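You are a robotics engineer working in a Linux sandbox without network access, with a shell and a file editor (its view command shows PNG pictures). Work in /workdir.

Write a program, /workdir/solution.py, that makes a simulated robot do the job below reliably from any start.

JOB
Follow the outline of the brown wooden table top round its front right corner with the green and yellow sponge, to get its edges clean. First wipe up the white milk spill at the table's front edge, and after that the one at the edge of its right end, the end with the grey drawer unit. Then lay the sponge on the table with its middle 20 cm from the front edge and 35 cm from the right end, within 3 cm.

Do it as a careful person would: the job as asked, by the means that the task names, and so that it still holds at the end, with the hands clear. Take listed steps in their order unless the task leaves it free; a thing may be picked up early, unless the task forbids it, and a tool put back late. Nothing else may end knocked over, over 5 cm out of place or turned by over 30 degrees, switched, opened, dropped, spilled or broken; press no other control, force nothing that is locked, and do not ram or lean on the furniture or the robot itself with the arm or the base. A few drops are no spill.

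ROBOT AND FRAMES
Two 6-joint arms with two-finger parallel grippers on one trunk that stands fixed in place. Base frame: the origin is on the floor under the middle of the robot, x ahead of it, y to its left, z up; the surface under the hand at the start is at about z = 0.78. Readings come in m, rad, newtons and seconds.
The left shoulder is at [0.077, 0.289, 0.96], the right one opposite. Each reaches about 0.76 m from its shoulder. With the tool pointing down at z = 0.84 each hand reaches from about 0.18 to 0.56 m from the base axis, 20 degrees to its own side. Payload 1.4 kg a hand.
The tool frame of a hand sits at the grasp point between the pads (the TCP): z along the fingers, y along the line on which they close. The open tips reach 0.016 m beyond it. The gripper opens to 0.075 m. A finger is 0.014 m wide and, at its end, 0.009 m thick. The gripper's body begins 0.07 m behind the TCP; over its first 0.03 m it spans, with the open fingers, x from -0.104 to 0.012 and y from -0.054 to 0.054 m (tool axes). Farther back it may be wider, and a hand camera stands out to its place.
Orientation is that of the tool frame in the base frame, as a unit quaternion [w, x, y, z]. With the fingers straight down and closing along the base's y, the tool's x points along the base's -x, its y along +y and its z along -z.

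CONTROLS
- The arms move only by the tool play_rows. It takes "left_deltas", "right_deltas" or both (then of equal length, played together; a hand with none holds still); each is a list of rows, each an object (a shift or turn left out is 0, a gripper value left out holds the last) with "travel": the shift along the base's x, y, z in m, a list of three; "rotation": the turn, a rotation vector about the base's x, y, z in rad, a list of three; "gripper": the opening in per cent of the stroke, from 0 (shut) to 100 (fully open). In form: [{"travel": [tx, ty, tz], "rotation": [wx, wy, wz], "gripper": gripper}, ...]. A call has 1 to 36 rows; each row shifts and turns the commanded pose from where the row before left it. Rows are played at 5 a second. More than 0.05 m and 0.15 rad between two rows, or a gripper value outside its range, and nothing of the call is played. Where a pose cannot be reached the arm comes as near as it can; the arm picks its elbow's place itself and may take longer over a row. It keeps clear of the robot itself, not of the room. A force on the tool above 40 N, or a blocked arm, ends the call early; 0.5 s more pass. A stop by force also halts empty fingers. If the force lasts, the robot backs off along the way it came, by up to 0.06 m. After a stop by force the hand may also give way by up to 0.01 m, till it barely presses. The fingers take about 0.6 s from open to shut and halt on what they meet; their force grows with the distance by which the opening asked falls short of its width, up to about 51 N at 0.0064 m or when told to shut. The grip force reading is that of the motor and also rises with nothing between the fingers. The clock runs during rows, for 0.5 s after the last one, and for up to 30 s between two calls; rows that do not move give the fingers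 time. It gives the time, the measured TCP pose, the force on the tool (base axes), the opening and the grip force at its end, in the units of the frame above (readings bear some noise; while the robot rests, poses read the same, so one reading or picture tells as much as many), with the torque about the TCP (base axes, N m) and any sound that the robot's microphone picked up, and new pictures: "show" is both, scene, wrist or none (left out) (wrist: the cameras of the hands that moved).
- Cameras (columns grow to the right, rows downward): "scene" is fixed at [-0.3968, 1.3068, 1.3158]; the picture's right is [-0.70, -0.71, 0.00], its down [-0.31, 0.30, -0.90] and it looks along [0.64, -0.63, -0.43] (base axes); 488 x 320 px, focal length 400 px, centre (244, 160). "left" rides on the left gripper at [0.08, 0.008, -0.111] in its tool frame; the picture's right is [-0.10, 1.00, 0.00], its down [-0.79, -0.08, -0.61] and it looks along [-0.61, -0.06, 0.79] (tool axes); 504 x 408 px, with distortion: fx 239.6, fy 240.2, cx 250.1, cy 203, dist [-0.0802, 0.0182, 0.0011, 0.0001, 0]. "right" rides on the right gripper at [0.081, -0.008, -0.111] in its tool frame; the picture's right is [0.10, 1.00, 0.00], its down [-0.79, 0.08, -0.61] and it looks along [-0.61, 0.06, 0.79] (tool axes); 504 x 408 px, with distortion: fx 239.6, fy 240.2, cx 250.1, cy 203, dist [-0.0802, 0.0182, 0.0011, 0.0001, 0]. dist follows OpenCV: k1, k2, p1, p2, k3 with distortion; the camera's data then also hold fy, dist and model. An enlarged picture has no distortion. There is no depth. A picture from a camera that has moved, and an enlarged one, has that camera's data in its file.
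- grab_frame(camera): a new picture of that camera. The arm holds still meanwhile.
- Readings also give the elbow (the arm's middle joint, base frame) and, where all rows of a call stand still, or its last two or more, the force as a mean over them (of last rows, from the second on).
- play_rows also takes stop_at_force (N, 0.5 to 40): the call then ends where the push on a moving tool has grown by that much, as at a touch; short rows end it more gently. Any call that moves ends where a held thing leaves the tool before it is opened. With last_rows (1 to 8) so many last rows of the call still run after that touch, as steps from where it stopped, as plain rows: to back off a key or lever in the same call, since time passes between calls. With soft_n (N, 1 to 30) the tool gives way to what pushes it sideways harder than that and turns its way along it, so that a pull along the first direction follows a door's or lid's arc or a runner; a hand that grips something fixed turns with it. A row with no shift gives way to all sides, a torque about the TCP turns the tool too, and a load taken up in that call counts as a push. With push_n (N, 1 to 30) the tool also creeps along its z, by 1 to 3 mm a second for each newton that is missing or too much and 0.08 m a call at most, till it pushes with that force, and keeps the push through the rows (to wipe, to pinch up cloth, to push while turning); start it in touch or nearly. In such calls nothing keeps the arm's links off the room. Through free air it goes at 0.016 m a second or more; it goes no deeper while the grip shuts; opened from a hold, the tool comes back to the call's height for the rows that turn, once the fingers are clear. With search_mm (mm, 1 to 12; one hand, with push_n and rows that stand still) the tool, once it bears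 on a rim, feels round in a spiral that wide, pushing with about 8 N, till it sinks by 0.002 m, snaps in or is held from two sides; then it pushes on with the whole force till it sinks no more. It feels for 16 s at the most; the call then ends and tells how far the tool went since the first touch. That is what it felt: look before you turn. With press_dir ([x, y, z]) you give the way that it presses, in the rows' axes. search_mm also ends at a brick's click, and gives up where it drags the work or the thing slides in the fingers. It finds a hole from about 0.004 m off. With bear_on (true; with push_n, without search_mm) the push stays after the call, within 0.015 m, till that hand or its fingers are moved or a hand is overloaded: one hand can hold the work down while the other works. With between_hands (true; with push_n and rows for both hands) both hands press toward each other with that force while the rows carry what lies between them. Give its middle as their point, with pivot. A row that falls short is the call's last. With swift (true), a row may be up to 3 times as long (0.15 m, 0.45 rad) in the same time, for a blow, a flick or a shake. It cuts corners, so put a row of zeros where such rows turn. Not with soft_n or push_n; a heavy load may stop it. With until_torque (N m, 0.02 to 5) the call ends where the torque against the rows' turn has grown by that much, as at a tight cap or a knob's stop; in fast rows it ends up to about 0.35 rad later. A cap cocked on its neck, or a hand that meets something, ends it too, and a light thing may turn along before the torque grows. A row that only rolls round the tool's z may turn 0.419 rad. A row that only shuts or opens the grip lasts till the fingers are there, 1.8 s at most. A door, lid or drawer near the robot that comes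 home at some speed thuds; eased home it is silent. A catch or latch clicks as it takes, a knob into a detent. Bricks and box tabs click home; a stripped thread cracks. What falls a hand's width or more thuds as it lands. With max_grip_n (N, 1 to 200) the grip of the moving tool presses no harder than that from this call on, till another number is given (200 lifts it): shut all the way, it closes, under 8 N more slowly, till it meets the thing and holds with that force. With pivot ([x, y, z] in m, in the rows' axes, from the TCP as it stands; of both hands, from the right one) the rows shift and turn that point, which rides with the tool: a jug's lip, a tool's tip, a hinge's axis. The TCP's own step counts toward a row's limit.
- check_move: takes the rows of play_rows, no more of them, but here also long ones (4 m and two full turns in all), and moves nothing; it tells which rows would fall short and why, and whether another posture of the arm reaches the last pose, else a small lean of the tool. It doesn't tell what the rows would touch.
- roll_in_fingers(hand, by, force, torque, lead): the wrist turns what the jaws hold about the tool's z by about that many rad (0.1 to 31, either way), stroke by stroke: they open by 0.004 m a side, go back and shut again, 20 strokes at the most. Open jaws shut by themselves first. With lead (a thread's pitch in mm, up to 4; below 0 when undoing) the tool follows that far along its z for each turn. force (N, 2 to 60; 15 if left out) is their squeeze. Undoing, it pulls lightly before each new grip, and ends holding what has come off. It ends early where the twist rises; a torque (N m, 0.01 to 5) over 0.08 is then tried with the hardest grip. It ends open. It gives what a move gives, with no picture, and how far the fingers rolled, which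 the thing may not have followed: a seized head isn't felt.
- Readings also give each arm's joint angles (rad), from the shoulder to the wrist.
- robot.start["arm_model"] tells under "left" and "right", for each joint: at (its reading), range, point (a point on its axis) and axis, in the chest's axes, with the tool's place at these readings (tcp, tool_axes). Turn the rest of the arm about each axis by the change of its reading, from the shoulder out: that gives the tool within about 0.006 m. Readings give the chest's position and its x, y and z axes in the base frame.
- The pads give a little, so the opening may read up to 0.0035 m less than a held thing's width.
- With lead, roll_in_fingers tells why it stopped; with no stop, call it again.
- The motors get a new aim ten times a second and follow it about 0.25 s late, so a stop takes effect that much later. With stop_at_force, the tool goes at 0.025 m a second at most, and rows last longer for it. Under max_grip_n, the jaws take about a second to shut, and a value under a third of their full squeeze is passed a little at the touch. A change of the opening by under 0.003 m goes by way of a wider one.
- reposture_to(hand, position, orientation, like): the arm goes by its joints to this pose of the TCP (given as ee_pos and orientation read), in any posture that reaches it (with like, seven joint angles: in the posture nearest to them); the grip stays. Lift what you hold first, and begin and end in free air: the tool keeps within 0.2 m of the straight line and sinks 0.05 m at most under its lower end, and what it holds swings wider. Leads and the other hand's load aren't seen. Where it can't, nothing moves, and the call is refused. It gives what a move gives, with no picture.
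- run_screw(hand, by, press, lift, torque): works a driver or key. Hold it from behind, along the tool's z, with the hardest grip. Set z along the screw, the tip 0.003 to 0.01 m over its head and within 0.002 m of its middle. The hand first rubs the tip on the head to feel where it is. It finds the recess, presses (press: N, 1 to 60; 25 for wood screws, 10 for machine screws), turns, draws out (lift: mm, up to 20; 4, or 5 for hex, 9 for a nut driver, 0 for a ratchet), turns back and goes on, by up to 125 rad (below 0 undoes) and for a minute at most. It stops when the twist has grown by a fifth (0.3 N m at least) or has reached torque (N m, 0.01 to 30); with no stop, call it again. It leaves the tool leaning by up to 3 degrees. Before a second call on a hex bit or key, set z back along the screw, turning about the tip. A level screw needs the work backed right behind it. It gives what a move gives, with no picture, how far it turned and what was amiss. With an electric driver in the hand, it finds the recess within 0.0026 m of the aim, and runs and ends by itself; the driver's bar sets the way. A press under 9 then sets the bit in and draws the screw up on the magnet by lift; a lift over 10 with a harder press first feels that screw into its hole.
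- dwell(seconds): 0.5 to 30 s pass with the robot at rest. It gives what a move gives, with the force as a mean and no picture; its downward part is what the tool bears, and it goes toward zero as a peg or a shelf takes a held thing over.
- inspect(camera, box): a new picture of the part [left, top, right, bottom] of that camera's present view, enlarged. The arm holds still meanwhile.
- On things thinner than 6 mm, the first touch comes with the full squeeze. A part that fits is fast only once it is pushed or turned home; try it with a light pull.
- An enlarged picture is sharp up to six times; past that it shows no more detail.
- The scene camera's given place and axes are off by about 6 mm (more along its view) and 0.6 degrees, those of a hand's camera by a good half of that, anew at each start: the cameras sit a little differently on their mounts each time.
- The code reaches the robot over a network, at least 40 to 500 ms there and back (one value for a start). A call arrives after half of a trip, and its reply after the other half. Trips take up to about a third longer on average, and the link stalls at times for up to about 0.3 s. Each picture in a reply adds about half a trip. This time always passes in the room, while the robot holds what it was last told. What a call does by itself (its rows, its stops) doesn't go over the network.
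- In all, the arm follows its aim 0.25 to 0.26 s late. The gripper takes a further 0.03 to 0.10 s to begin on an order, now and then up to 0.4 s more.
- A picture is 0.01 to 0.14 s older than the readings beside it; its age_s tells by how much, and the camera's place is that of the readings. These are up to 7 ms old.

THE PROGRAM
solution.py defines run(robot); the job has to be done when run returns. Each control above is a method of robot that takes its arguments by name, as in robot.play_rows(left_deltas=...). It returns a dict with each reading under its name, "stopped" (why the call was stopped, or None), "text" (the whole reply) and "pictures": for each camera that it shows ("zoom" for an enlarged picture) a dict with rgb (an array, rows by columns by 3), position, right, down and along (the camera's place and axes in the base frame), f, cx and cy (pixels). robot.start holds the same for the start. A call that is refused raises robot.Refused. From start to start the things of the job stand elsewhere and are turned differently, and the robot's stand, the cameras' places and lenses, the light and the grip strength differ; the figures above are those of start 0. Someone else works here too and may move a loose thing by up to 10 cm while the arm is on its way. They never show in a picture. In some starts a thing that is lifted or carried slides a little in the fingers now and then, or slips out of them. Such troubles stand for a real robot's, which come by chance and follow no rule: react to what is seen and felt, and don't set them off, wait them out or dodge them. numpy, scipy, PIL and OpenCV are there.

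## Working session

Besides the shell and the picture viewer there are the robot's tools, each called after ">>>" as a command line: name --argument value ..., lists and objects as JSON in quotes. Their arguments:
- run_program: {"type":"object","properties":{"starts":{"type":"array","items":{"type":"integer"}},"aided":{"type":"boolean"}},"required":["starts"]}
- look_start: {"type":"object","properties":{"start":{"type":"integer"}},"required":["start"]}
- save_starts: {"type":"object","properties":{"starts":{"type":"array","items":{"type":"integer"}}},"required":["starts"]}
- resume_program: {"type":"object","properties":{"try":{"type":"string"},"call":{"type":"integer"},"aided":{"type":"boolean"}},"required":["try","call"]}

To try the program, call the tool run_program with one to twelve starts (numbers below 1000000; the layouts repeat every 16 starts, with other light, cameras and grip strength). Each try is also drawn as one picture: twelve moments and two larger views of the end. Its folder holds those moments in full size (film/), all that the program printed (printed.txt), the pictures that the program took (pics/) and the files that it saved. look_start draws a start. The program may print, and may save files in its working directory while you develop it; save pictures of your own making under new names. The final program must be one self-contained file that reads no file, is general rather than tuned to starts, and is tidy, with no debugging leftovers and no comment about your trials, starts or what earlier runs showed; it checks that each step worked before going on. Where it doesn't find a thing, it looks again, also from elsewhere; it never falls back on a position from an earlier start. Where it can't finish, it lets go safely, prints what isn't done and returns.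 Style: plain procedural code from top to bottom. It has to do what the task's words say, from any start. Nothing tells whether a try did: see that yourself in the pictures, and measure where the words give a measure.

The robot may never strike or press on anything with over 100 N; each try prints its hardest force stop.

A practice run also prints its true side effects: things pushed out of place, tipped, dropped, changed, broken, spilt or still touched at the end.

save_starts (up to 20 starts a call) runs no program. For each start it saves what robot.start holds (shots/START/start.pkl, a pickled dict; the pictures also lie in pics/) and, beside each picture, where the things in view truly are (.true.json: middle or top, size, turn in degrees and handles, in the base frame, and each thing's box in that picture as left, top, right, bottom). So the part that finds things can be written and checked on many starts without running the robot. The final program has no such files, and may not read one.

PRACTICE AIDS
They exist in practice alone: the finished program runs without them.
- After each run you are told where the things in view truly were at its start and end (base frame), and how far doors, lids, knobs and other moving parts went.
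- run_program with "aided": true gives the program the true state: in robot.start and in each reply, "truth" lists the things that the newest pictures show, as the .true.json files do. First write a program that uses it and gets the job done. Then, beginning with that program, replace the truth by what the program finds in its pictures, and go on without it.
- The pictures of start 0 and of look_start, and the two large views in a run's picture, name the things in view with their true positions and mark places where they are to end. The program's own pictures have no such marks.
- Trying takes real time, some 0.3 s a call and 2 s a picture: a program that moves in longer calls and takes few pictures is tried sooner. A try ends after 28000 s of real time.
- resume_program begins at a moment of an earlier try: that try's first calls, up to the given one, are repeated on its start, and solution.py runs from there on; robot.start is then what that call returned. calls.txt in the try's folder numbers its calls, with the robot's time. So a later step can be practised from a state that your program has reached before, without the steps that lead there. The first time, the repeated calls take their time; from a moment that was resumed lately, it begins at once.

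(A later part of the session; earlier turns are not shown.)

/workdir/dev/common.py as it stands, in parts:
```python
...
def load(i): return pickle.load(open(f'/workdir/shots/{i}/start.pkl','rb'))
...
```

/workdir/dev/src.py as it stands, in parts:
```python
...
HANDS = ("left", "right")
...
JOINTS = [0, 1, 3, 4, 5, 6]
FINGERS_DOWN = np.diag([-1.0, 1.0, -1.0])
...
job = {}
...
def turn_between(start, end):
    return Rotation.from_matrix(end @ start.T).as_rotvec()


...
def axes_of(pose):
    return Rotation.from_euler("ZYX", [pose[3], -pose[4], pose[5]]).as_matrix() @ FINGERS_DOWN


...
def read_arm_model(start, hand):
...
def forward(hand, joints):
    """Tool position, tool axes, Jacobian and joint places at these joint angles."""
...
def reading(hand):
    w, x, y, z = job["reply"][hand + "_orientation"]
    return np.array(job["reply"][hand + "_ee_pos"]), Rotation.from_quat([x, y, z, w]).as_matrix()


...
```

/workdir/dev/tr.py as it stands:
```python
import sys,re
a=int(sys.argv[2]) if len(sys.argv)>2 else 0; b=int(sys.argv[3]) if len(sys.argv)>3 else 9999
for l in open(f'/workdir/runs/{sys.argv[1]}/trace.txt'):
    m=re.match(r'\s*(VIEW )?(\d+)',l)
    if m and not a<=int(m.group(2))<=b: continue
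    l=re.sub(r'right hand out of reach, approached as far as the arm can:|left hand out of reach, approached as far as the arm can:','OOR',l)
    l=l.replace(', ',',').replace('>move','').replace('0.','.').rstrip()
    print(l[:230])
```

View /workdir/dev/a.png

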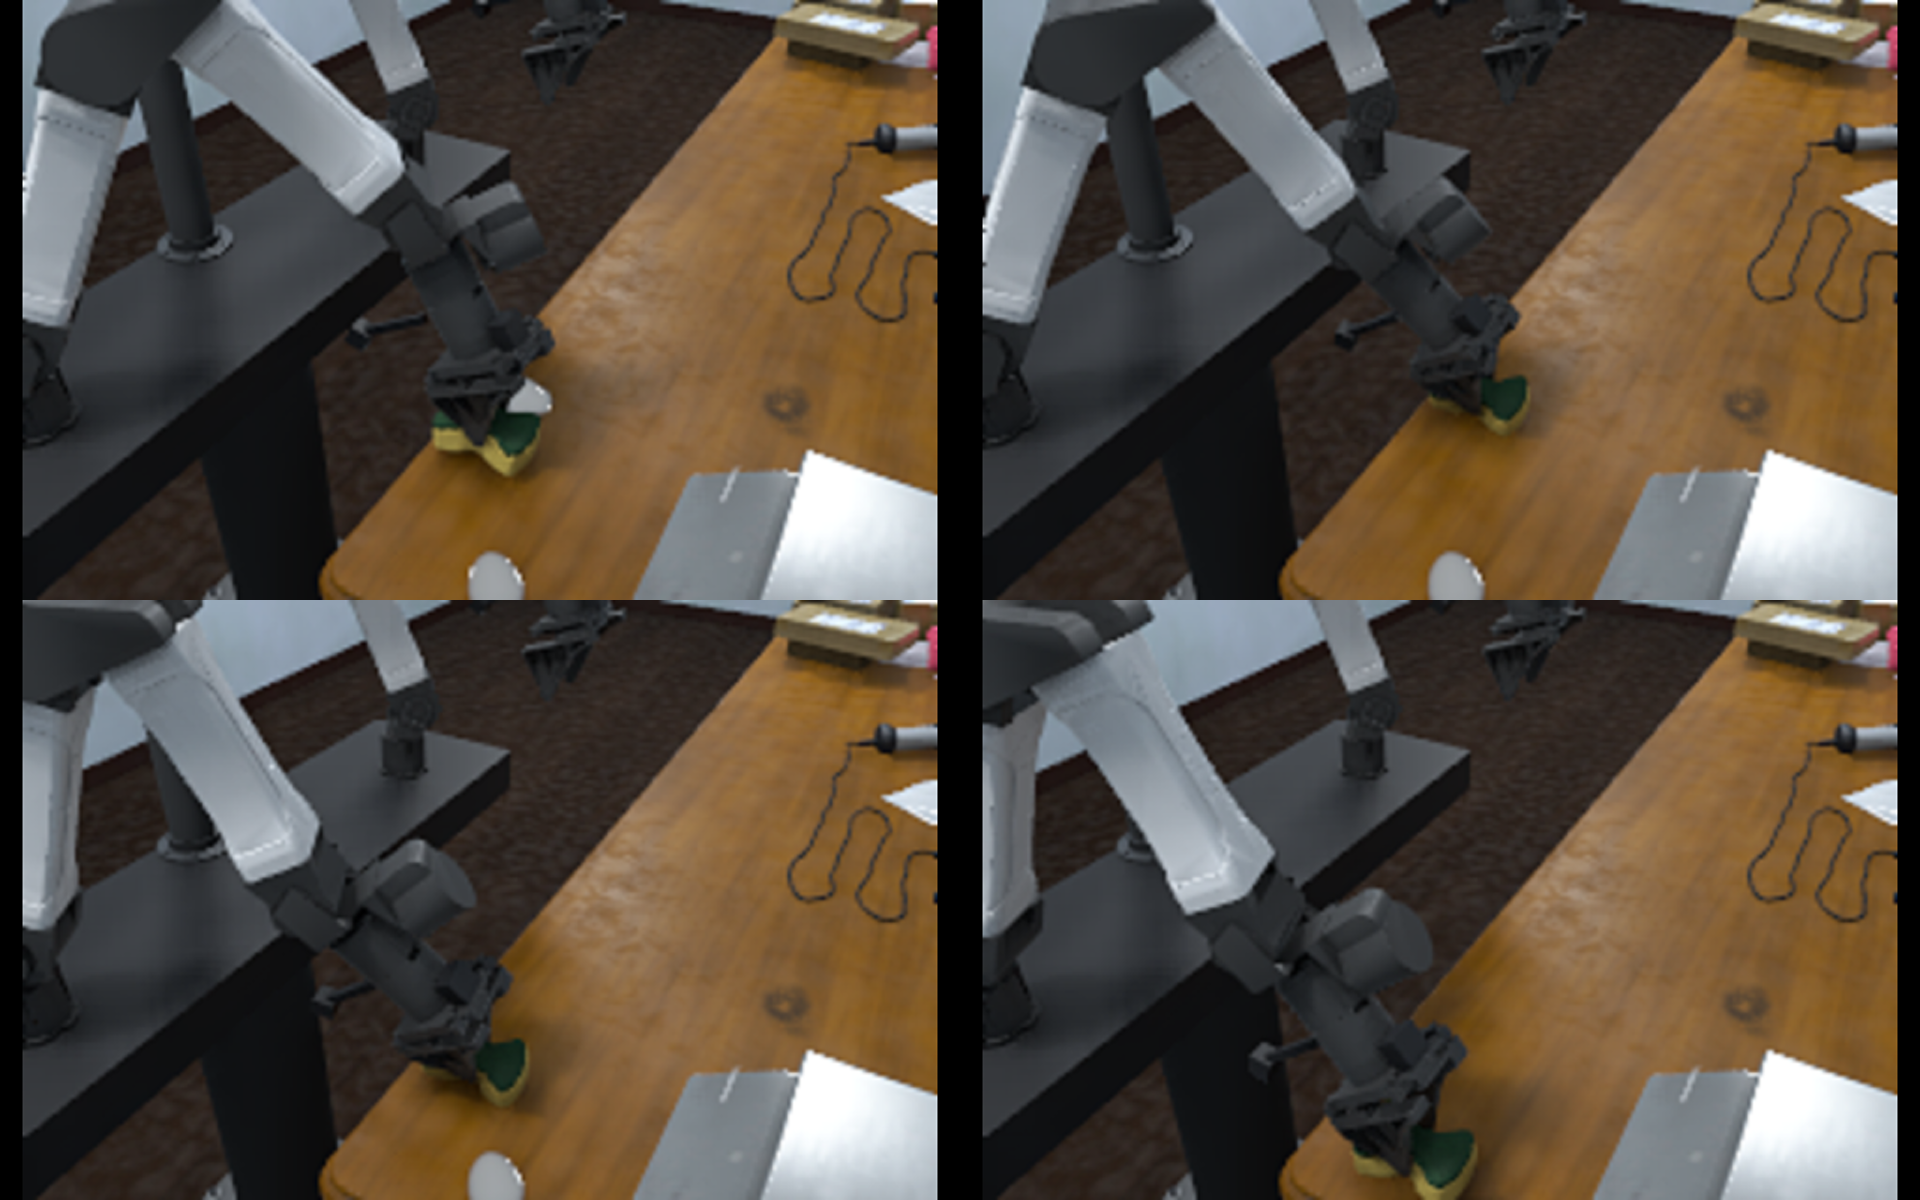

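```bash
cd /workdir/dev && python - <<'E'
import pickle,numpy as np,src
from src import *
np.set_printoptions(suppress=True,precision=3,linewidth=200)
s,L=pickle.load(open('/workdir/runs/009_start5/log.pkl','rb'))
job['model']={h:read_arm_model(s,h) for h in HANDS}
for k in list(range(61,66))+list(range(117,125)):
    who,name,kw,r=L[k-1]
    q=np.array(r['right_joint angles'])[JOINTS]
    p,R,J,pts=forward('right',q)
    F=np.array(r['right_contact_force']);M=np.array(r['right_moment'])
    e=np.degrees(Rotation.from_matrix(R@FINGERS_DOWN).as_euler('ZYX'))
    print(k,who[-20:],'q',q,'p',p,'ypr',e.round(1),'F',F,'tau',(J.T@np.r_[F,M]).round(2))
s0=pickle.load(open('/workdir/runs/008_start0/log.pkl','rb'))
job['model']={h:read_arm_model(s0[0][1],h) for h in HANDS}
for t,r in s0[6:14]:
    q=np.array(r['left_joint angles'])[JOINTS]
    p,R,J,pts=forward('left',q)
    F=np.array(r['left_contact_force']);M=np.array(r['left_moment'])
    e=np.degrees(Rotation.from_matrix(R@FINGERS_DOWN).as_euler('ZYX'))
    print(t,'q',q,'p',p,'ypr',e.round(1),'F',F,'tau',(J.T@np.r_[F,M]).round(2))
print(pts,p)
E
python tr.py 009_start5 130 175
```

```text
61 ipe_edges>carry>move q [0.693 0.4   1.977 0.346 1.861 0.764] p [ 0.383 -0.055  0.834] ypr [ -9.1 -28.3   6. ] F [ 4.7  3.7 -1.4] tau [ 0.15 -0.1  -1.7  -1.19 -0.13  0.08]
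62 ipe_edges>carry>move q [0.693 0.433 2.009 0.258 1.862 0.766] p [ 0.387 -0.053  0.818] ypr [ -9.8 -29.2   7.2] F [0.  0.2 2.3] tau [ 0.1  -0.88 -0.66 -0.17  0.03 -0.03]
63 es>scrub>stroke>move q [ 0.73   0.531  2.016 -0.058  1.794  0.806] p [0.41  0.005 0.807] ypr [-15.4 -33.2  22.2] F [1.2 8.4 5.2] tau [ 2.49 -3.25 -4.03 -1.96 -0.85  0.46]
64 es>scrub>stroke>move q [ 0.724  0.531  2.014 -0.052  1.801  0.803] p [0.412 0.002 0.806] ypr [-15.6 -33.4  21.7] F [0.  8.1 5.5] tau [ 2.73 -3.2  -3.69 -1.75 -0.88  0.44]
65 es>scrub>stroke>move q [ 0.775  0.497  2.098 -0.134  1.827  0.859] p [0.392 0.011 0.807] ypr [-17.8 -34.1  24.8] F [-0.1  7.1  7.2] tau [ 2.22 -3.77 -4.   -1.84 -0.67  0.45]
117 dges>go_to_rest>move q [ 0.621  0.393  2.267 -0.199  1.738  0.723] p [ 0.397 -0.058  0.805] ypr [-16.2 -33.9  22.6] F [0.  8.3 6.8] tau [ 2.69 -3.41 -3.9  -1.85 -1.09  0.53]
118 pe_edges>stroke>move q [ 0.782  0.48   2.101 -0.086  1.799  0.869] p [0.381 0.012 0.807] ypr [-16.3 -31.8  23.8] F [-0.4  9.8  5.9] tau [ 3.1  -3.41 -4.24 -2.01 -1.08  0.57]
119 _outline>stroke>move q [ 0.499  0.319  2.429 -0.351  1.625  0.611] p [ 0.394 -0.1    0.805] ypr [-16.  -35.3  25.9] F [-1.  10.7  8. ] tau [ 3.68 -3.48 -3.88 -1.82 -1.62  0.62]
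120 _outline>stroke>move q [ 0.328  0.262  2.536 -0.414  1.506  0.459] p [ 0.394 -0.155  0.804] ypr [-14.6 -36.5  25.6] F [-7.6 10.8 14.5] tau [ 4.44 -4.31 -2.37 -1.13 -2.22  0.81]
121 es>scrub>stroke>move q [ 0.26   0.192  2.594 -0.351  1.702  0.37 ] p [ 0.387 -0.219  0.8  ] ypr [-13.  -39.9  10.7] F [ 6.3 -0.1  3.2] tau [-0.47 -1.97 -3.38 -1.66  0.3  -0.07]
122 es>scrub>stroke>move q [ 0.367  0.213  2.548 -0.293  1.77   0.466] p [ 0.384 -0.19   0.8  ] ypr [-13.4 -38.8  10.5] F [ 5.1 -1.2  5. ] tau [-0.83 -2.2  -3.04 -1.42  0.47 -0.14]
123 es>scrub>stroke>move q [ 0.433  0.246  2.517 -0.307  1.808  0.525] p [ 0.388 -0.168  0.8  ] ypr [-14.5 -39.7  12. ] F [ 5.5 -0.1  6.4] tau [-0.62 -2.77 -3.62 -1.67  0.37 -0.1 ]
124 es>scrub>stroke>move q [ 0.265  0.192  2.588 -0.34   1.709  0.377] p [ 0.387 -0.218  0.801] ypr [-13.1 -39.7  10.5] F [ 6.7 -0.6  5.3] tau [-0.68 -2.54 -3.9  -1.84  0.37 -0.04]
step q [0.22  0.061 2.327 0.476 1.763 0.555] p [0.333 0.248 0.843] ypr [ 20.6 -19.2   0.7] F [-3.8  1.8 -2.8] tau [-0.25  1.12  2.15  1.    0.08 -0.14]
look q [0.658 0.218 1.918 0.714 1.778 0.63 ] p [0.344 0.092 0.895] ypr [  0.3 -20.4  -0.6] F [-3.4  3.9 -1.1] tau [-0.32  0.6   1.84  1.17  0.12 -0.22]
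go q [0.756 0.394 1.984 0.499 1.808 0.724] p [0.334 0.057 0.826] ypr [  0.  -20.2  -0.2] F [ 0.4 -0.5  1.8] tau [ 0.12 -0.61 -0.59 -0.12 -0.09 -0.06]
step q [0.756 0.436 2.011 0.431 1.808 0.724] p [0.334 0.057 0.807] ypr [  0.  -20.2  -0.2] F [0.6 0.9 2.3] tau [-0.33 -0.67 -0.37  0.07  0.1  -0.1 ]
step q [0.991 0.874 1.279 0.81  1.923 0.956] p [ 0.342 -0.087  0.802] ypr [ -0.8 -22.3   3.1] F [-5.8 10.8  5.5] tau [-0.75 -0.62  2.57  2.84  0.52 -0.55]
step q [0.998 0.862 1.203 0.915 1.878 0.967] p [ 0.333 -0.094  0.824] ypr [ -0.7 -19.7   2.3] F [ 0.5  0.4 -4.4] tau [-0.27  1.96  1.09  0.01  0.14 -0.04]
look q [0.679 0.227 1.883 0.74  1.773 0.665] p [0.342 0.081 0.901] ypr [  1.2 -20.2  -1.6] F [ 4.2 -5.5  0.6] tau [ 0.53 -0.53 -2.23 -1.58 -0.22  0.31]
go q [0.744 0.379 2.    0.483 1.796 0.707] p [0.335 0.06  0.827] ypr [ -0.1 -20.4  -1. ] F [-0.3 -1.   2.7] tau [ 0.38 -0.88 -0.73 -0.09 -0.18  0.  ]
[[0.06  0.3   0.919]
 [0.075 0.286 0.96 ]
 [0.147 0.22  1.205]
 [0.303 0.076 1.069]
 [0.346 0.037 1.009]
 [0.33  0.062 0.965]] [0.335 0.06  0.827]
130 294.6 wipe_edges>is_clean>milk_left>look_from>rise r 4 err [-41,-12,-39] p [.3439,-.1804,.8264] F [5.1,1.8,-3.0] w .0297 13.7
131 295.7 wipe_edges>is_clean>milk_left>look_from>rise>settle r 2 err [-3,2,3] p [.3822,-.1664,.869] F [-3.7,-1.3,.3] w .0297 13.2
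132 297.8 wipe_edges>is_clean>milk_left>look_from r 7 err [-3,-3,5] p [.4489,-.0556,.9316] F [-7.9,-6.1,-3.1] w .0297 13.2
   VIEW 134 right .2s table [.3205,-.2768,.778,-.0251] sp None ([.3932,-.0425,-.1165],[.0668,.2361]) true [.452,-.062,.92] .947
135 303.1 release_here r 15 err [-1,0,9] p [.4499,-.0542,.817] F [-.1,.4,3.4] w .0297 13.4
136 304.6 release_here>let_go>set_fingers r 2 err [-1,0,5] p [.4496,-.0542,.8134] F [.9,.5,2.3] w .075 .0
137 306.9 release_here>let_go r 8 err [0,2,-2] p [.4087,-.0523,.9018] F [5.0,2.1,.5] w .075 .1
   VIEW 139 right .3s table [.3208,-.2766,.7781,-.0247] sp sure ([.4447,-.0696,-.0122],[.1188,.21]) true [.447,-.061,.796] .812
140 309.8 fetch>pick_up>set_fingers r 2 err [0,2,-2] p [.4085,-.0523,.9017] F [4.2,2.5,-.2] w .075 .1
141 311.1 fetch>pick_up r 3 err [-2,1,-3] p [.4051,-.054,.8802] F [5.6,3.6,.6] w .075 .0
   VIEW 143 right .3s table [.3207,-.2768,.778,-.0248] sp sure ([.4434,-.0697,-.013],[.1176,.2101]) true [.447,-.061,.796] .812
144 314.4 fetch>pick_up r 4 err [-5,0,3] p [.4361,-.0549,.8518] F [-4.8,-2.4,.3] w .075 .1
145 315.3 fetch>pick_up>settle r 1 err [1,0,-1] p [.4421,-.055,.8477] F [-3.5,-2.1,.5] w .075 .1
   VIEW 147 right .2s table [.3206,-.2768,.778,-.0249] sp sure ([.4445,-.071,3.1278],[.1187,.2089]) true [.447,-.061,.796] .812
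148 318.9 fetch>pick_up r 6 err [6,3,3] p [.4489,-.0527,.8117] F [-.8,.0,1.6] w .075 .2
149 319.8 fetch>pick_up>settle r 1 err [1,1,-1] p [.444,-.0543,.8076] F [1.9,1.9,2.4] w .075 .0
   VIEW 151 right .3s table [.3205,-.277,.7779,-.0248] sp sure ([.4419,-.0714,-.008],[.1163,.2086]) true [.447,-.061,.796] .812
152 325.5 fetch>pick_up>set_fingers r 2 err [1,1,-1] p [.4442,-.0546,.8068] F [2.4,1.2,2.1] w .0388 9.1
153 327.2 wipe_edges>carry>rise r 2 err [-5,-4,-15] p [.4385,-.0585,.8187] F [-.4,-.5,-2.3] w .0364 9.2
154 328.1 wipe_edges>carry>rise>settle r 1 err [1,0,1] p [.4449,-.0547,.8338] F [-1.1,.1,-2.9] w .0364 9.1
155 33.8 wipe_edges>carry r 9 err [2,2,5] p [.3797,-.2123,.8379] F [-.5,.5,-1.7] w .0364 8.6
156 331.7 wipe_edges>carry>settle r 1 err [2,1,4] p [.3792,-.2125,.8368] F [.5,.5,.8] w .0364 9.3
157 332.6 wipe_edges>carry>settle r 1 err [0,0,2] p [.3779,-.2137,.8349] F [-.6,.4,1.9] w .0364 9.1
158 334.1 wipe_edges>carry r 4 err [0,1,3] p [.3777,-.2131,.8102] F [-1.1,.1,2.3] w .0364 9.0
159 339.5 wipe_edges>scrub>stroke r 23 err [58,6,-6] p [.4359,-.2074,.8011] F [5.7,-.9,5.3] w .0368 1.0
160 345.1 wipe_edges>scrub>stroke r 24 err [53,-1,-7] p [.4307,-.193,.8005] F [6.2,-.2,4.8] w .0368 11.3
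161 35.7 wipe_edges>scrub>stroke r 24 err [49,0,-7] p [.4269,-.1695,.8007] F [6.5,-.3,4.5] w .0368 1.9
162 356.6 wipe_edges>scrub>stroke r 26 err [52,-4,-6] p [.4295,-.2175,.8008] F [6.1,.8,5.2] w .0332 12.4
163 362.4 wipe_edges>scrub>stroke r 25 err [50,0,-6] p [.4279,-.1919,.8011] F [5.5,-1.1,6.0] w .0332 11.9
164 368.0 wipe_edges>scrub>stroke r 24 err [50,1,-6] p [.4278,-.1687,.8012] F [5.8,-.1,5.4] w .0334 12.8
165 374.0 wipe_edges>scrub>stroke r 26 err [54,-4,-6] p [.4317,-.2177,.801] F [6.5,-.7,5.9] w .0321 12.7
166 379.8 wipe_edges>scrub>stroke r 25 err [51,-1,-6] p [.429,-.1927,.8014] F [7.5,-1.0,4.2] w .0321 12.7
167 385.4 wipe_edges>scrub>stroke r 24 err [51,1,-6] p [.4291,-.1683,.8013] F [5.6,-1.6,5.6] w .0321 13.7
168 387.4 wipe_edges>is_clean>milk_left>look_from>rise r 6 err [-3,-11,-46] p [.4251,-.1795,.8207] F [4.7,3.5,-2.4] w .0317 11.1
169 388.5 wipe_edges>is_clean>milk_left>look_from>rise>settle r 2 err [-2,-2,-3] p [.4266,-.1706,.8638] F [-.3,-.7,-3.7] w .0317 11.3
170 39.6 wipe_edges>is_clean>milk_left>look_from r 7 err [2,-3,6] p [.4528,-.0557,.9329] F [-9.6,-7.0,-4.1] w .0317 11.0
   VIEW 172 right .2s table [.3206,-.2771,.7779,-.0247] sp None ([.4419,-.0714,-.008],[.1162,.2086]) true [.456,-.061,.919] .946
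173 397.1 lay_sponge>carry r 6 err [1,0,3] p [.4099,.0114,.836] F [2.6,1.0,.9] w .0317 1.6
174 398.6 lay_sponge>carry r 4 err [2,0,8] p [.4104,.0126,.8165] F [-1.2,-.8,2.0] w .0317 11.4
175 399.5 lay_sponge>release_here r 1 err [2,1,7] p [.4123,.0132,.8151] F [1.0,1.1,1.5] w .0317 11.4
END table [.3205,-.2772,.778,-.024] {'front': [.0654,.2973],'end': [.1491,.0737]}
END left [1.2,.2,-.1,-3.5,-1.1,-1.8] [4.0,-4.4,-.4,-2.5,-1.5,1.7]
END right [-.7,.4,.7,1.0,.9,-7.2] [-3.9,2.4,2.7,-2.2,1.7,1.8]
```

```bash
cd /workdir && cat > dev/exp.py <<'E'
import numpy as np, cv2
from scipy.spatial.transform import Rotation as Rot
D=np.diag([-1.,1,-1])
def rep(tag,r):
    w,x,y,z=r['right_orientation']
    e=np.degrees(Rot.from_matrix(Rot.from_quat([x,y,z,w]).as_matrix()@D).as_euler('ZYX')).round(1)
    print(tag,r['time_s'],r['right_ee_pos'],e,'F',r['right_contact_force'],'w',r['right_gripper_width'],[l[:60] for l in r['text'].split('\n') if not l.startswith(('left_','right_','chest','time_s','left joints','right joints'))])
def run(robot):
    rep('start',robot.start)
    ims=[]
    def shot():
        z=robot.inspect(camera='scene',box=[215,160,335,240])['pictures']['zoom']['rgb']
        ims.append(cv2.resize(np.asarray(z)[:,:,::-1],(480,320),interpolation=cv2.INTER_AREA))
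    kw=dict(push_n=PUSH,press_dir=[0,0,-1]) if PUSH else {}
    if not PUSH: rep('press',robot.play_rows(right_deltas=[{'travel':[0,0,-0.005]}]*2))
    else: rep('press',robot.play_rows(right_deltas=[{}]*5,**kw))
    for k in range(3):
        rep('out',robot.play_rows(right_deltas=[{'travel':[0,0.0122,0]}]*12,**kw))
        rep('back',robot.play_rows(right_deltas=[{'travel':[0,-0.0122,0]}]*12,**kw))
        rep('back2',robot.play_rows(right_deltas=[{'travel':[0,-0.0122,0]}]*4,**kw))
        shot()
        rep('out2',robot.play_rows(right_deltas=[{'travel':[0,0.0122,0]}]*4,**kw))
    cv2.imwrite('res.png',np.hstack(ims))
E
(echo "PUSH=2"; cat dev/exp.py) > solution.py
```

```text
(no output)
```

>>> resume_program --try "009_start5" --call 62 --aided true

```text
start 5: the program ran to its end; ended at 124 s after 16 calls; force stops 0; side effects: sponge is still touched; picture: runs/010_start5/film.png
truly, at the start (base frame, m): sponge middle [0.563, 0.083, 0.796]; table front strip top [0.457, 0.6, 0.78], turned -90.0 degrees; parcel scale tare button middle [0.626, -0.2, 0.844], slid to -0.0 (shut 0.0, open 0.002)
truly, at the end (base frame, m): sponge middle [0.424, -0.05, 0.796]; table front strip top [0.457, 0.6, 0.78], turned -90.0 degrees; parcel scale tare button middle [0.626, -0.2, 0.844], slid to -0.0 (shut 0.0, open 0.002); parcel scale middle [0.745, -0.14, 0.97], turned -90.0 degrees
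truly, parts that move: parcel scale tare button slides from 0 (shut) to 2 (open) mm: -0 at the start, -0 to -0 on the way, -0 at the end
start 93.4 [0.3871, -0.0528, 0.8184] [ -9.7 -29.2   7.2] F [0.1, 0.7, 2.0] w 0.0349 []
press 95.1 [0.3884, -0.0521, 0.81] [ -9.9 -29.4   7.4] F [-0.8, -1.7, 4.2] w 0.0349 []
out 98.2 [0.3947, 0.0843, 0.8087] [ -9.9 -31.3   6. ] F [-3.1, -7.4, 4.3] w 0.0351 []
back 101.3 [0.4103, -0.0048, 0.8064] [-14.9 -32.9  19.8] F [1.7, 8.0, 5.1] w 0.0337 []
back2 102.8 [0.4161, -0.0557, 0.8052] [-14.8 -34.2  19.7] F [2.8, 7.7, 4.5] w 0.0337 []
out2 104.8 [0.4143, -0.0446, 0.8025] [-13.2 -35.1  11.4] F [-0.1, -2.0, 7.0] w 0.0342 []
out 107.9 [0.4018, 0.0812, 0.805] [-10.2 -33.2   5.3] F [-2.3, -8.2, 4.9] w 0.0342 []
back 111.0 [0.412, -0.0015, 0.8065] [-15.5 -33.4  21.2] F [0.6, 6.9, 6.4] w 0.0326 []
back2 112.5 [0.4176, -0.0517, 0.8056] [-15.2 -34.5  21.1] F [2.3, 7.4, 5.4] w 0.0326 []
out2 114.3 [0.4161, -0.0415, 0.8022] [-13.7 -35.5  12.4] F [-3.5, -4.9, 8.5] w 0.0331 []
out 117.3 [0.4026, 0.0802, 0.8052] [-10.4 -33.3   5.2] F [-3.3, -9.9, 6.5] w 0.0328 []
back 120.5 [0.4123, -0.0023, 0.8062] [-15.6 -33.6  20.8] F [0.5, 7.0, 5.6] w 0.0325 []
back2 122.0 [0.4176, -0.0517, 0.8053] [-15.4 -34.7  20.8] F [0.8, 8.2, 5.7] w 0.0322 []
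out2 123.7 [0.4158, -0.0419, 0.8023] [-13.9 -35.5  12.5] F [-1.6, -3.4, 8.8] w 0.0329 []
```

```bash
cd /workdir && (echo "PUSH=0"; cat dev/exp.py) > solution.py
```

```text
(no output)
```

>>> resume_program --try "009_start5" --call 62 --aided true

```text
start 5: the program ran to its end; ended at 123 s after 16 calls; force stops 0; side effects: sponge is still touched; picture: runs/011_start5/film.png
truly, at the start (base frame, m): sponge middle [0.563, 0.083, 0.796]; table front strip top [0.457, 0.6, 0.78], turned -90.0 degrees; parcel scale tare button middle [0.626, -0.2, 0.844], slid to -0.0 (shut 0.0, open 0.002)
truly, at the end (base frame, m): sponge middle [0.395, -0.066, 0.797]; table front strip top [0.457, 0.6, 0.78], turned -90.0 degrees; parcel scale tare button middle [0.626, -0.2, 0.844], slid to -0.0 (shut 0.0, open 0.002); parcel scale middle [0.745, -0.14, 0.97], turned -90.0 degrees
truly, parts that move: parcel scale tare button slides from 0 (shut) to 2 (open) mm: -0 at the start, -0 to -0 on the way, -0 at the end
start 93.4 [0.3871, -0.0528, 0.8184] [ -9.7 -29.2   7.2] F [0.1, 0.7, 2.0] w 0.0349 []
press 94.5 [0.3878, -0.0517, 0.8115] [ -9.8 -29.4   7.5] F [-0.6, 0.2, 3.3] w 0.0349 []
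out 97.6 [0.3907, 0.0874, 0.8121] [ -9.7 -30.1   6.6] F [-4.3, -7.2, 2.4] w 0.0349 []
back 100.7 [0.3915, -0.0428, 0.8102] [-11.  -30.3   9.2] F [2.7, 6.1, -1.1] w 0.0349 []
back2 102.2 [0.3922, -0.0917, 0.8096] [-10.8 -30.4   8.9] F [2.0, 3.6, 0.3] w 0.0349 []
out2 104.0 [0.3912, -0.0588, 0.8094] [ -9.9 -30.4   6.5] F [-4.5, -5.3, 3.1] w 0.0349 []
out 107.1 [0.3893, 0.088, 0.8122] [ -9.9 -30.1   6.6] F [-3.6, -7.6, 2.0] w 0.0349 []
back 110.2 [0.3922, -0.0435, 0.8103] [-11.  -30.3   9.1] F [3.1, 5.2, 0.4] w 0.0349 []
back2 111.7 [0.3929, -0.0958, 0.8101] [-10.6 -30.    8.5] F [3.9, 2.5, 0.5] w 0.0349 []
out2 113.4 [0.3891, -0.0593, 0.8099] [ -9.8 -30.2   6.5] F [0.1, -1.4, 1.2] w 0.0349 []
out 116.5 [0.3899, 0.0875, 0.8126] [ -9.7 -29.9   6.7] F [-4.5, -8.0, 2.2] w 0.0349 []
back 119.6 [0.3927, -0.0453, 0.8105] [-11.  -30.3   9. ] F [4.3, 4.7, 0.2] w 0.0349 []
back2 121.1 [0.3915, -0.0942, 0.8103] [-10.7 -30.3   8.7] F [2.2, 3.7, -0.9] w 0.0349 []
out2 122.8 [0.3878, -0.0573, 0.8097] [ -9.8 -30.2   6.3] F [-2.7, -5.5, 2.0] w 0.0349 []
```

```bash
cd /workdir && python -c "
import cv2,numpy as np
cv2.imwrite('dev/a.png',np.vstack([cv2.imread(f'runs/{r}_start5/res.png') for r in ('010','011')]))"
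```

```text
(no output)
```

View /workdir/dev/a.png

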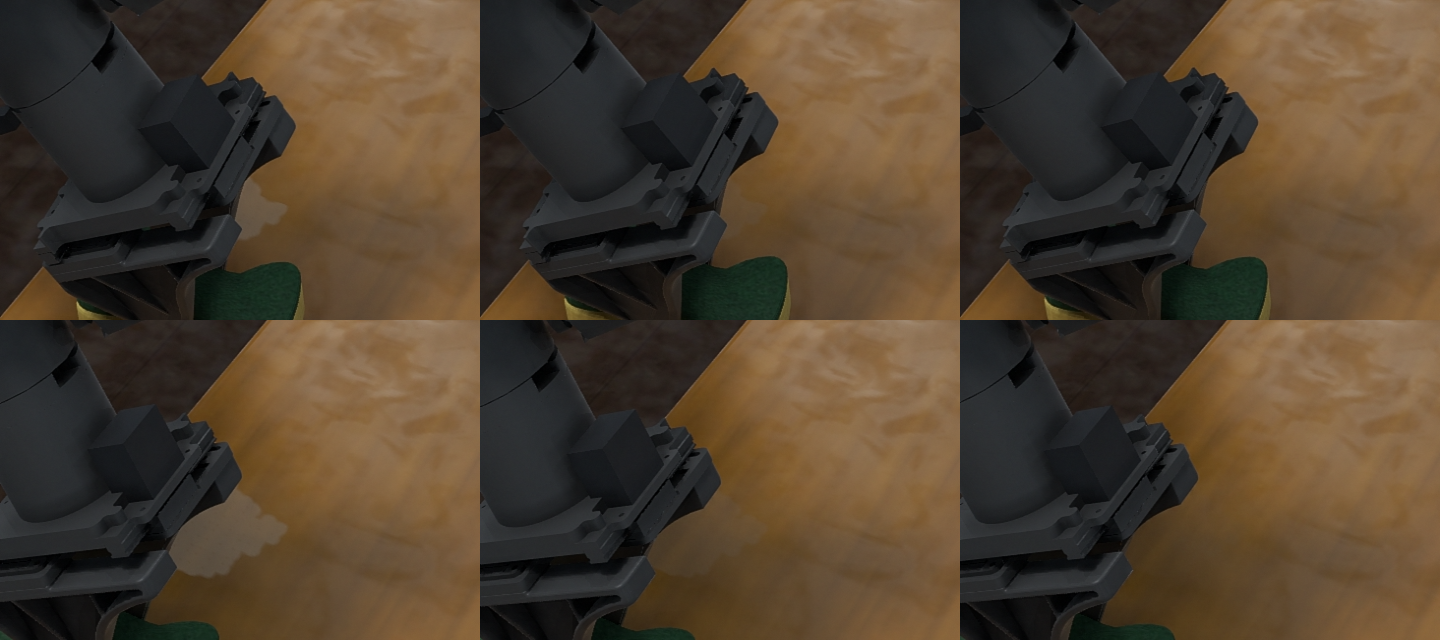

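```bash
cd /workdir && cat dev/src.py > solution.py && cat >> solution.py <<'E'

import re
def run(robot):
    job.update({"robot": robot, "reply": robot.start})
    for hand,y in (('right',-0.10),('left',0.45)):
      p0,R0=reading(hand)
      if hand=='left':
          robot.play_rows(left_deltas=[{'travel':[0,0.03,0]}]*10); job['reply']=robot.dwell(seconds=0.5); p0,R0=reading(hand)
      for yaw in ((0,30) if hand=='right' else (0,)):
        for tilt in (0,15,28,38):
          out=[]
          for z in (0.79,0.83,0.87,0.91,0.95):
            R=axes_of([0,0,0,np.radians(yaw),np.radians(tilt),0])
            rows=[{'travel':(np.array([0.42,y,z])-p0).tolist(),'rotation':turn_between(R0,R).tolist()}]+[{'travel':[-0.01,0,0]}]*26
            t=robot.check_move(**{hand+'_deltas':rows})['text']
            m=re.search(r'\(row (\d+): ([^;]*)',t)
            if m:
                k=int(m.group(1)); x=0.42-0.01*(k-2); cam=np.array([x,y,z])+R@[0.081,0,-0.111]
                out.append((z,round(x,2),cam[[0,2]].round(3).tolist(),m.group(2)[-12:]))
            else: out.append((z,None))
          print(hand,yaw,tilt,out)
E
```

```text
(no output)
```

>>> run_program --starts '[0]' --aided true

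```text
start 0: the program ran to its end; ended at 17 s after 62 calls; force stops 0; side effects: sponge was laid on the spill, not wiped over it; picture: runs/012_start0/film.png
truly, at the start (base frame, m): sponge middle [0.34, 0.246, 0.796]; table front strip top [0.407, 0.55, 0.78], turned -90.0 degrees; parcel scale tare button middle [0.576, -0.25, 0.844], slid to -0.0 (shut 0.0, open 0.002); parcel scale middle [0.695, -0.19, 0.97], turned -90.0 degrees
truly, at the end (base frame, m): sponge middle [0.34, 0.246, 0.796]; table front strip top [0.407, 0.55, 0.78], turned -90.0 degrees; parcel scale tare button middle [0.576, -0.25, 0.844], slid to -0.0 (shut 0.0, open 0.002); scanner cord middle [0.68, 0.475, 0.79]; parcel scale middle [0.695, -0.19, 0.97], turned -90.0 degrees
truly, parts that move: parcel scale tare button slides from 0 (shut) to 2 (open) mm: -0 at the start, -0 to -0 on the way, -0 at the end
right 0 0 [(0.79, 0.17, [0.089, 0.901], "robot's body"), (0.83, 0.17, [0.089, 0.941], "robot's body"), (0.87, 0.17, [0.089, 0.981], "robot's body"), (0.91, None), (0.95, None)]
right 0 15 [(0.79, 0.19, [0.083, 0.876], "robot's body"), (0.83, 0.18, [0.073, 0.916], "robot's body"), (0.87, 0.17, [0.063, 0.956], "robot's body"), (0.91, None), (0.95, None)]
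right 0 28 [(0.79, 0.31, [0.186, 0.85], "robot's body"), (0.83, 0.19, [0.066, 0.89], "robot's body"), (0.87, 0.17, [0.046, 0.93], "robot's body"), (0.91, None), (0.95, None)]
right 0 38 [(0.79, 0.32, [0.188, 0.828], "robot's body"), (0.83, 0.3, [0.168, 0.868], "robot's body"), (0.87, None), (0.91, None), (0.95, None)]
right 30 0 [(0.79, 0.2, [0.13, 0.901], "robot's body"), (0.83, 0.2, [0.13, 0.941], "robot's body"), (0.87, 0.19, [0.12, 0.981], "robot's body"), (0.91, None), (0.95, None)]
right 30 15 [(0.79, 0.22, [0.127, 0.876], "robot's body"), (0.83, 0.21, [0.117, 0.916], "robot's body"), (0.87, 0.19, [0.097, 0.956], "robot's body"), (0.91, None), (0.95, None)]
right 30 28 [(0.79, 0.29, [0.183, 0.85], "robot's body"), (0.83, 0.22, [0.113, 0.89], "robot's body"), (0.87, 0.19, [0.083, 0.93], "robot's body"), (0.91, None), (0.95, None)]
right 30 38 [(0.79, 0.3, [0.186, 0.828], "robot's body"), (0.83, 0.28, [0.166, 0.868], "robot's body"), (0.87, 0.19, [0.076, 0.908], "robot's body"), (0.91, None), (0.95, None)]
left 0 0 [(0.79, 0.17, [0.089, 0.901], "robot's body"), (0.83, 0.17, [0.089, 0.941], "robot's body"), (0.87, 0.17, [0.089, 0.981], "robot's body"), (0.91, None), (0.95, None)]
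left 0 15 [(0.79, 0.19, [0.083, 0.876], "robot's body"), (0.83, 0.18, [0.073, 0.916], "robot's body"), (0.87, 0.17, [0.063, 0.956], "robot's body"), (0.91, None), (0.95, None)]
left 0 28 [(0.79, 0.21, [0.086, 0.85], "robot's body"), (0.83, 0.19, [0.066, 0.89], "robot's body"), (0.87, 0.17, [0.046, 0.93], "robot's body"), (0.91, None), (0.95, None)]
left 0 38 [(0.79, 0.23, [0.098, 0.828], "robot's body"), (0.83, 0.2, [0.068, 0.868], "robot's body"), (0.87, 0.17, [0.038, 0.908], "robot's body"), (0.91, None), (0.95, None)]
```

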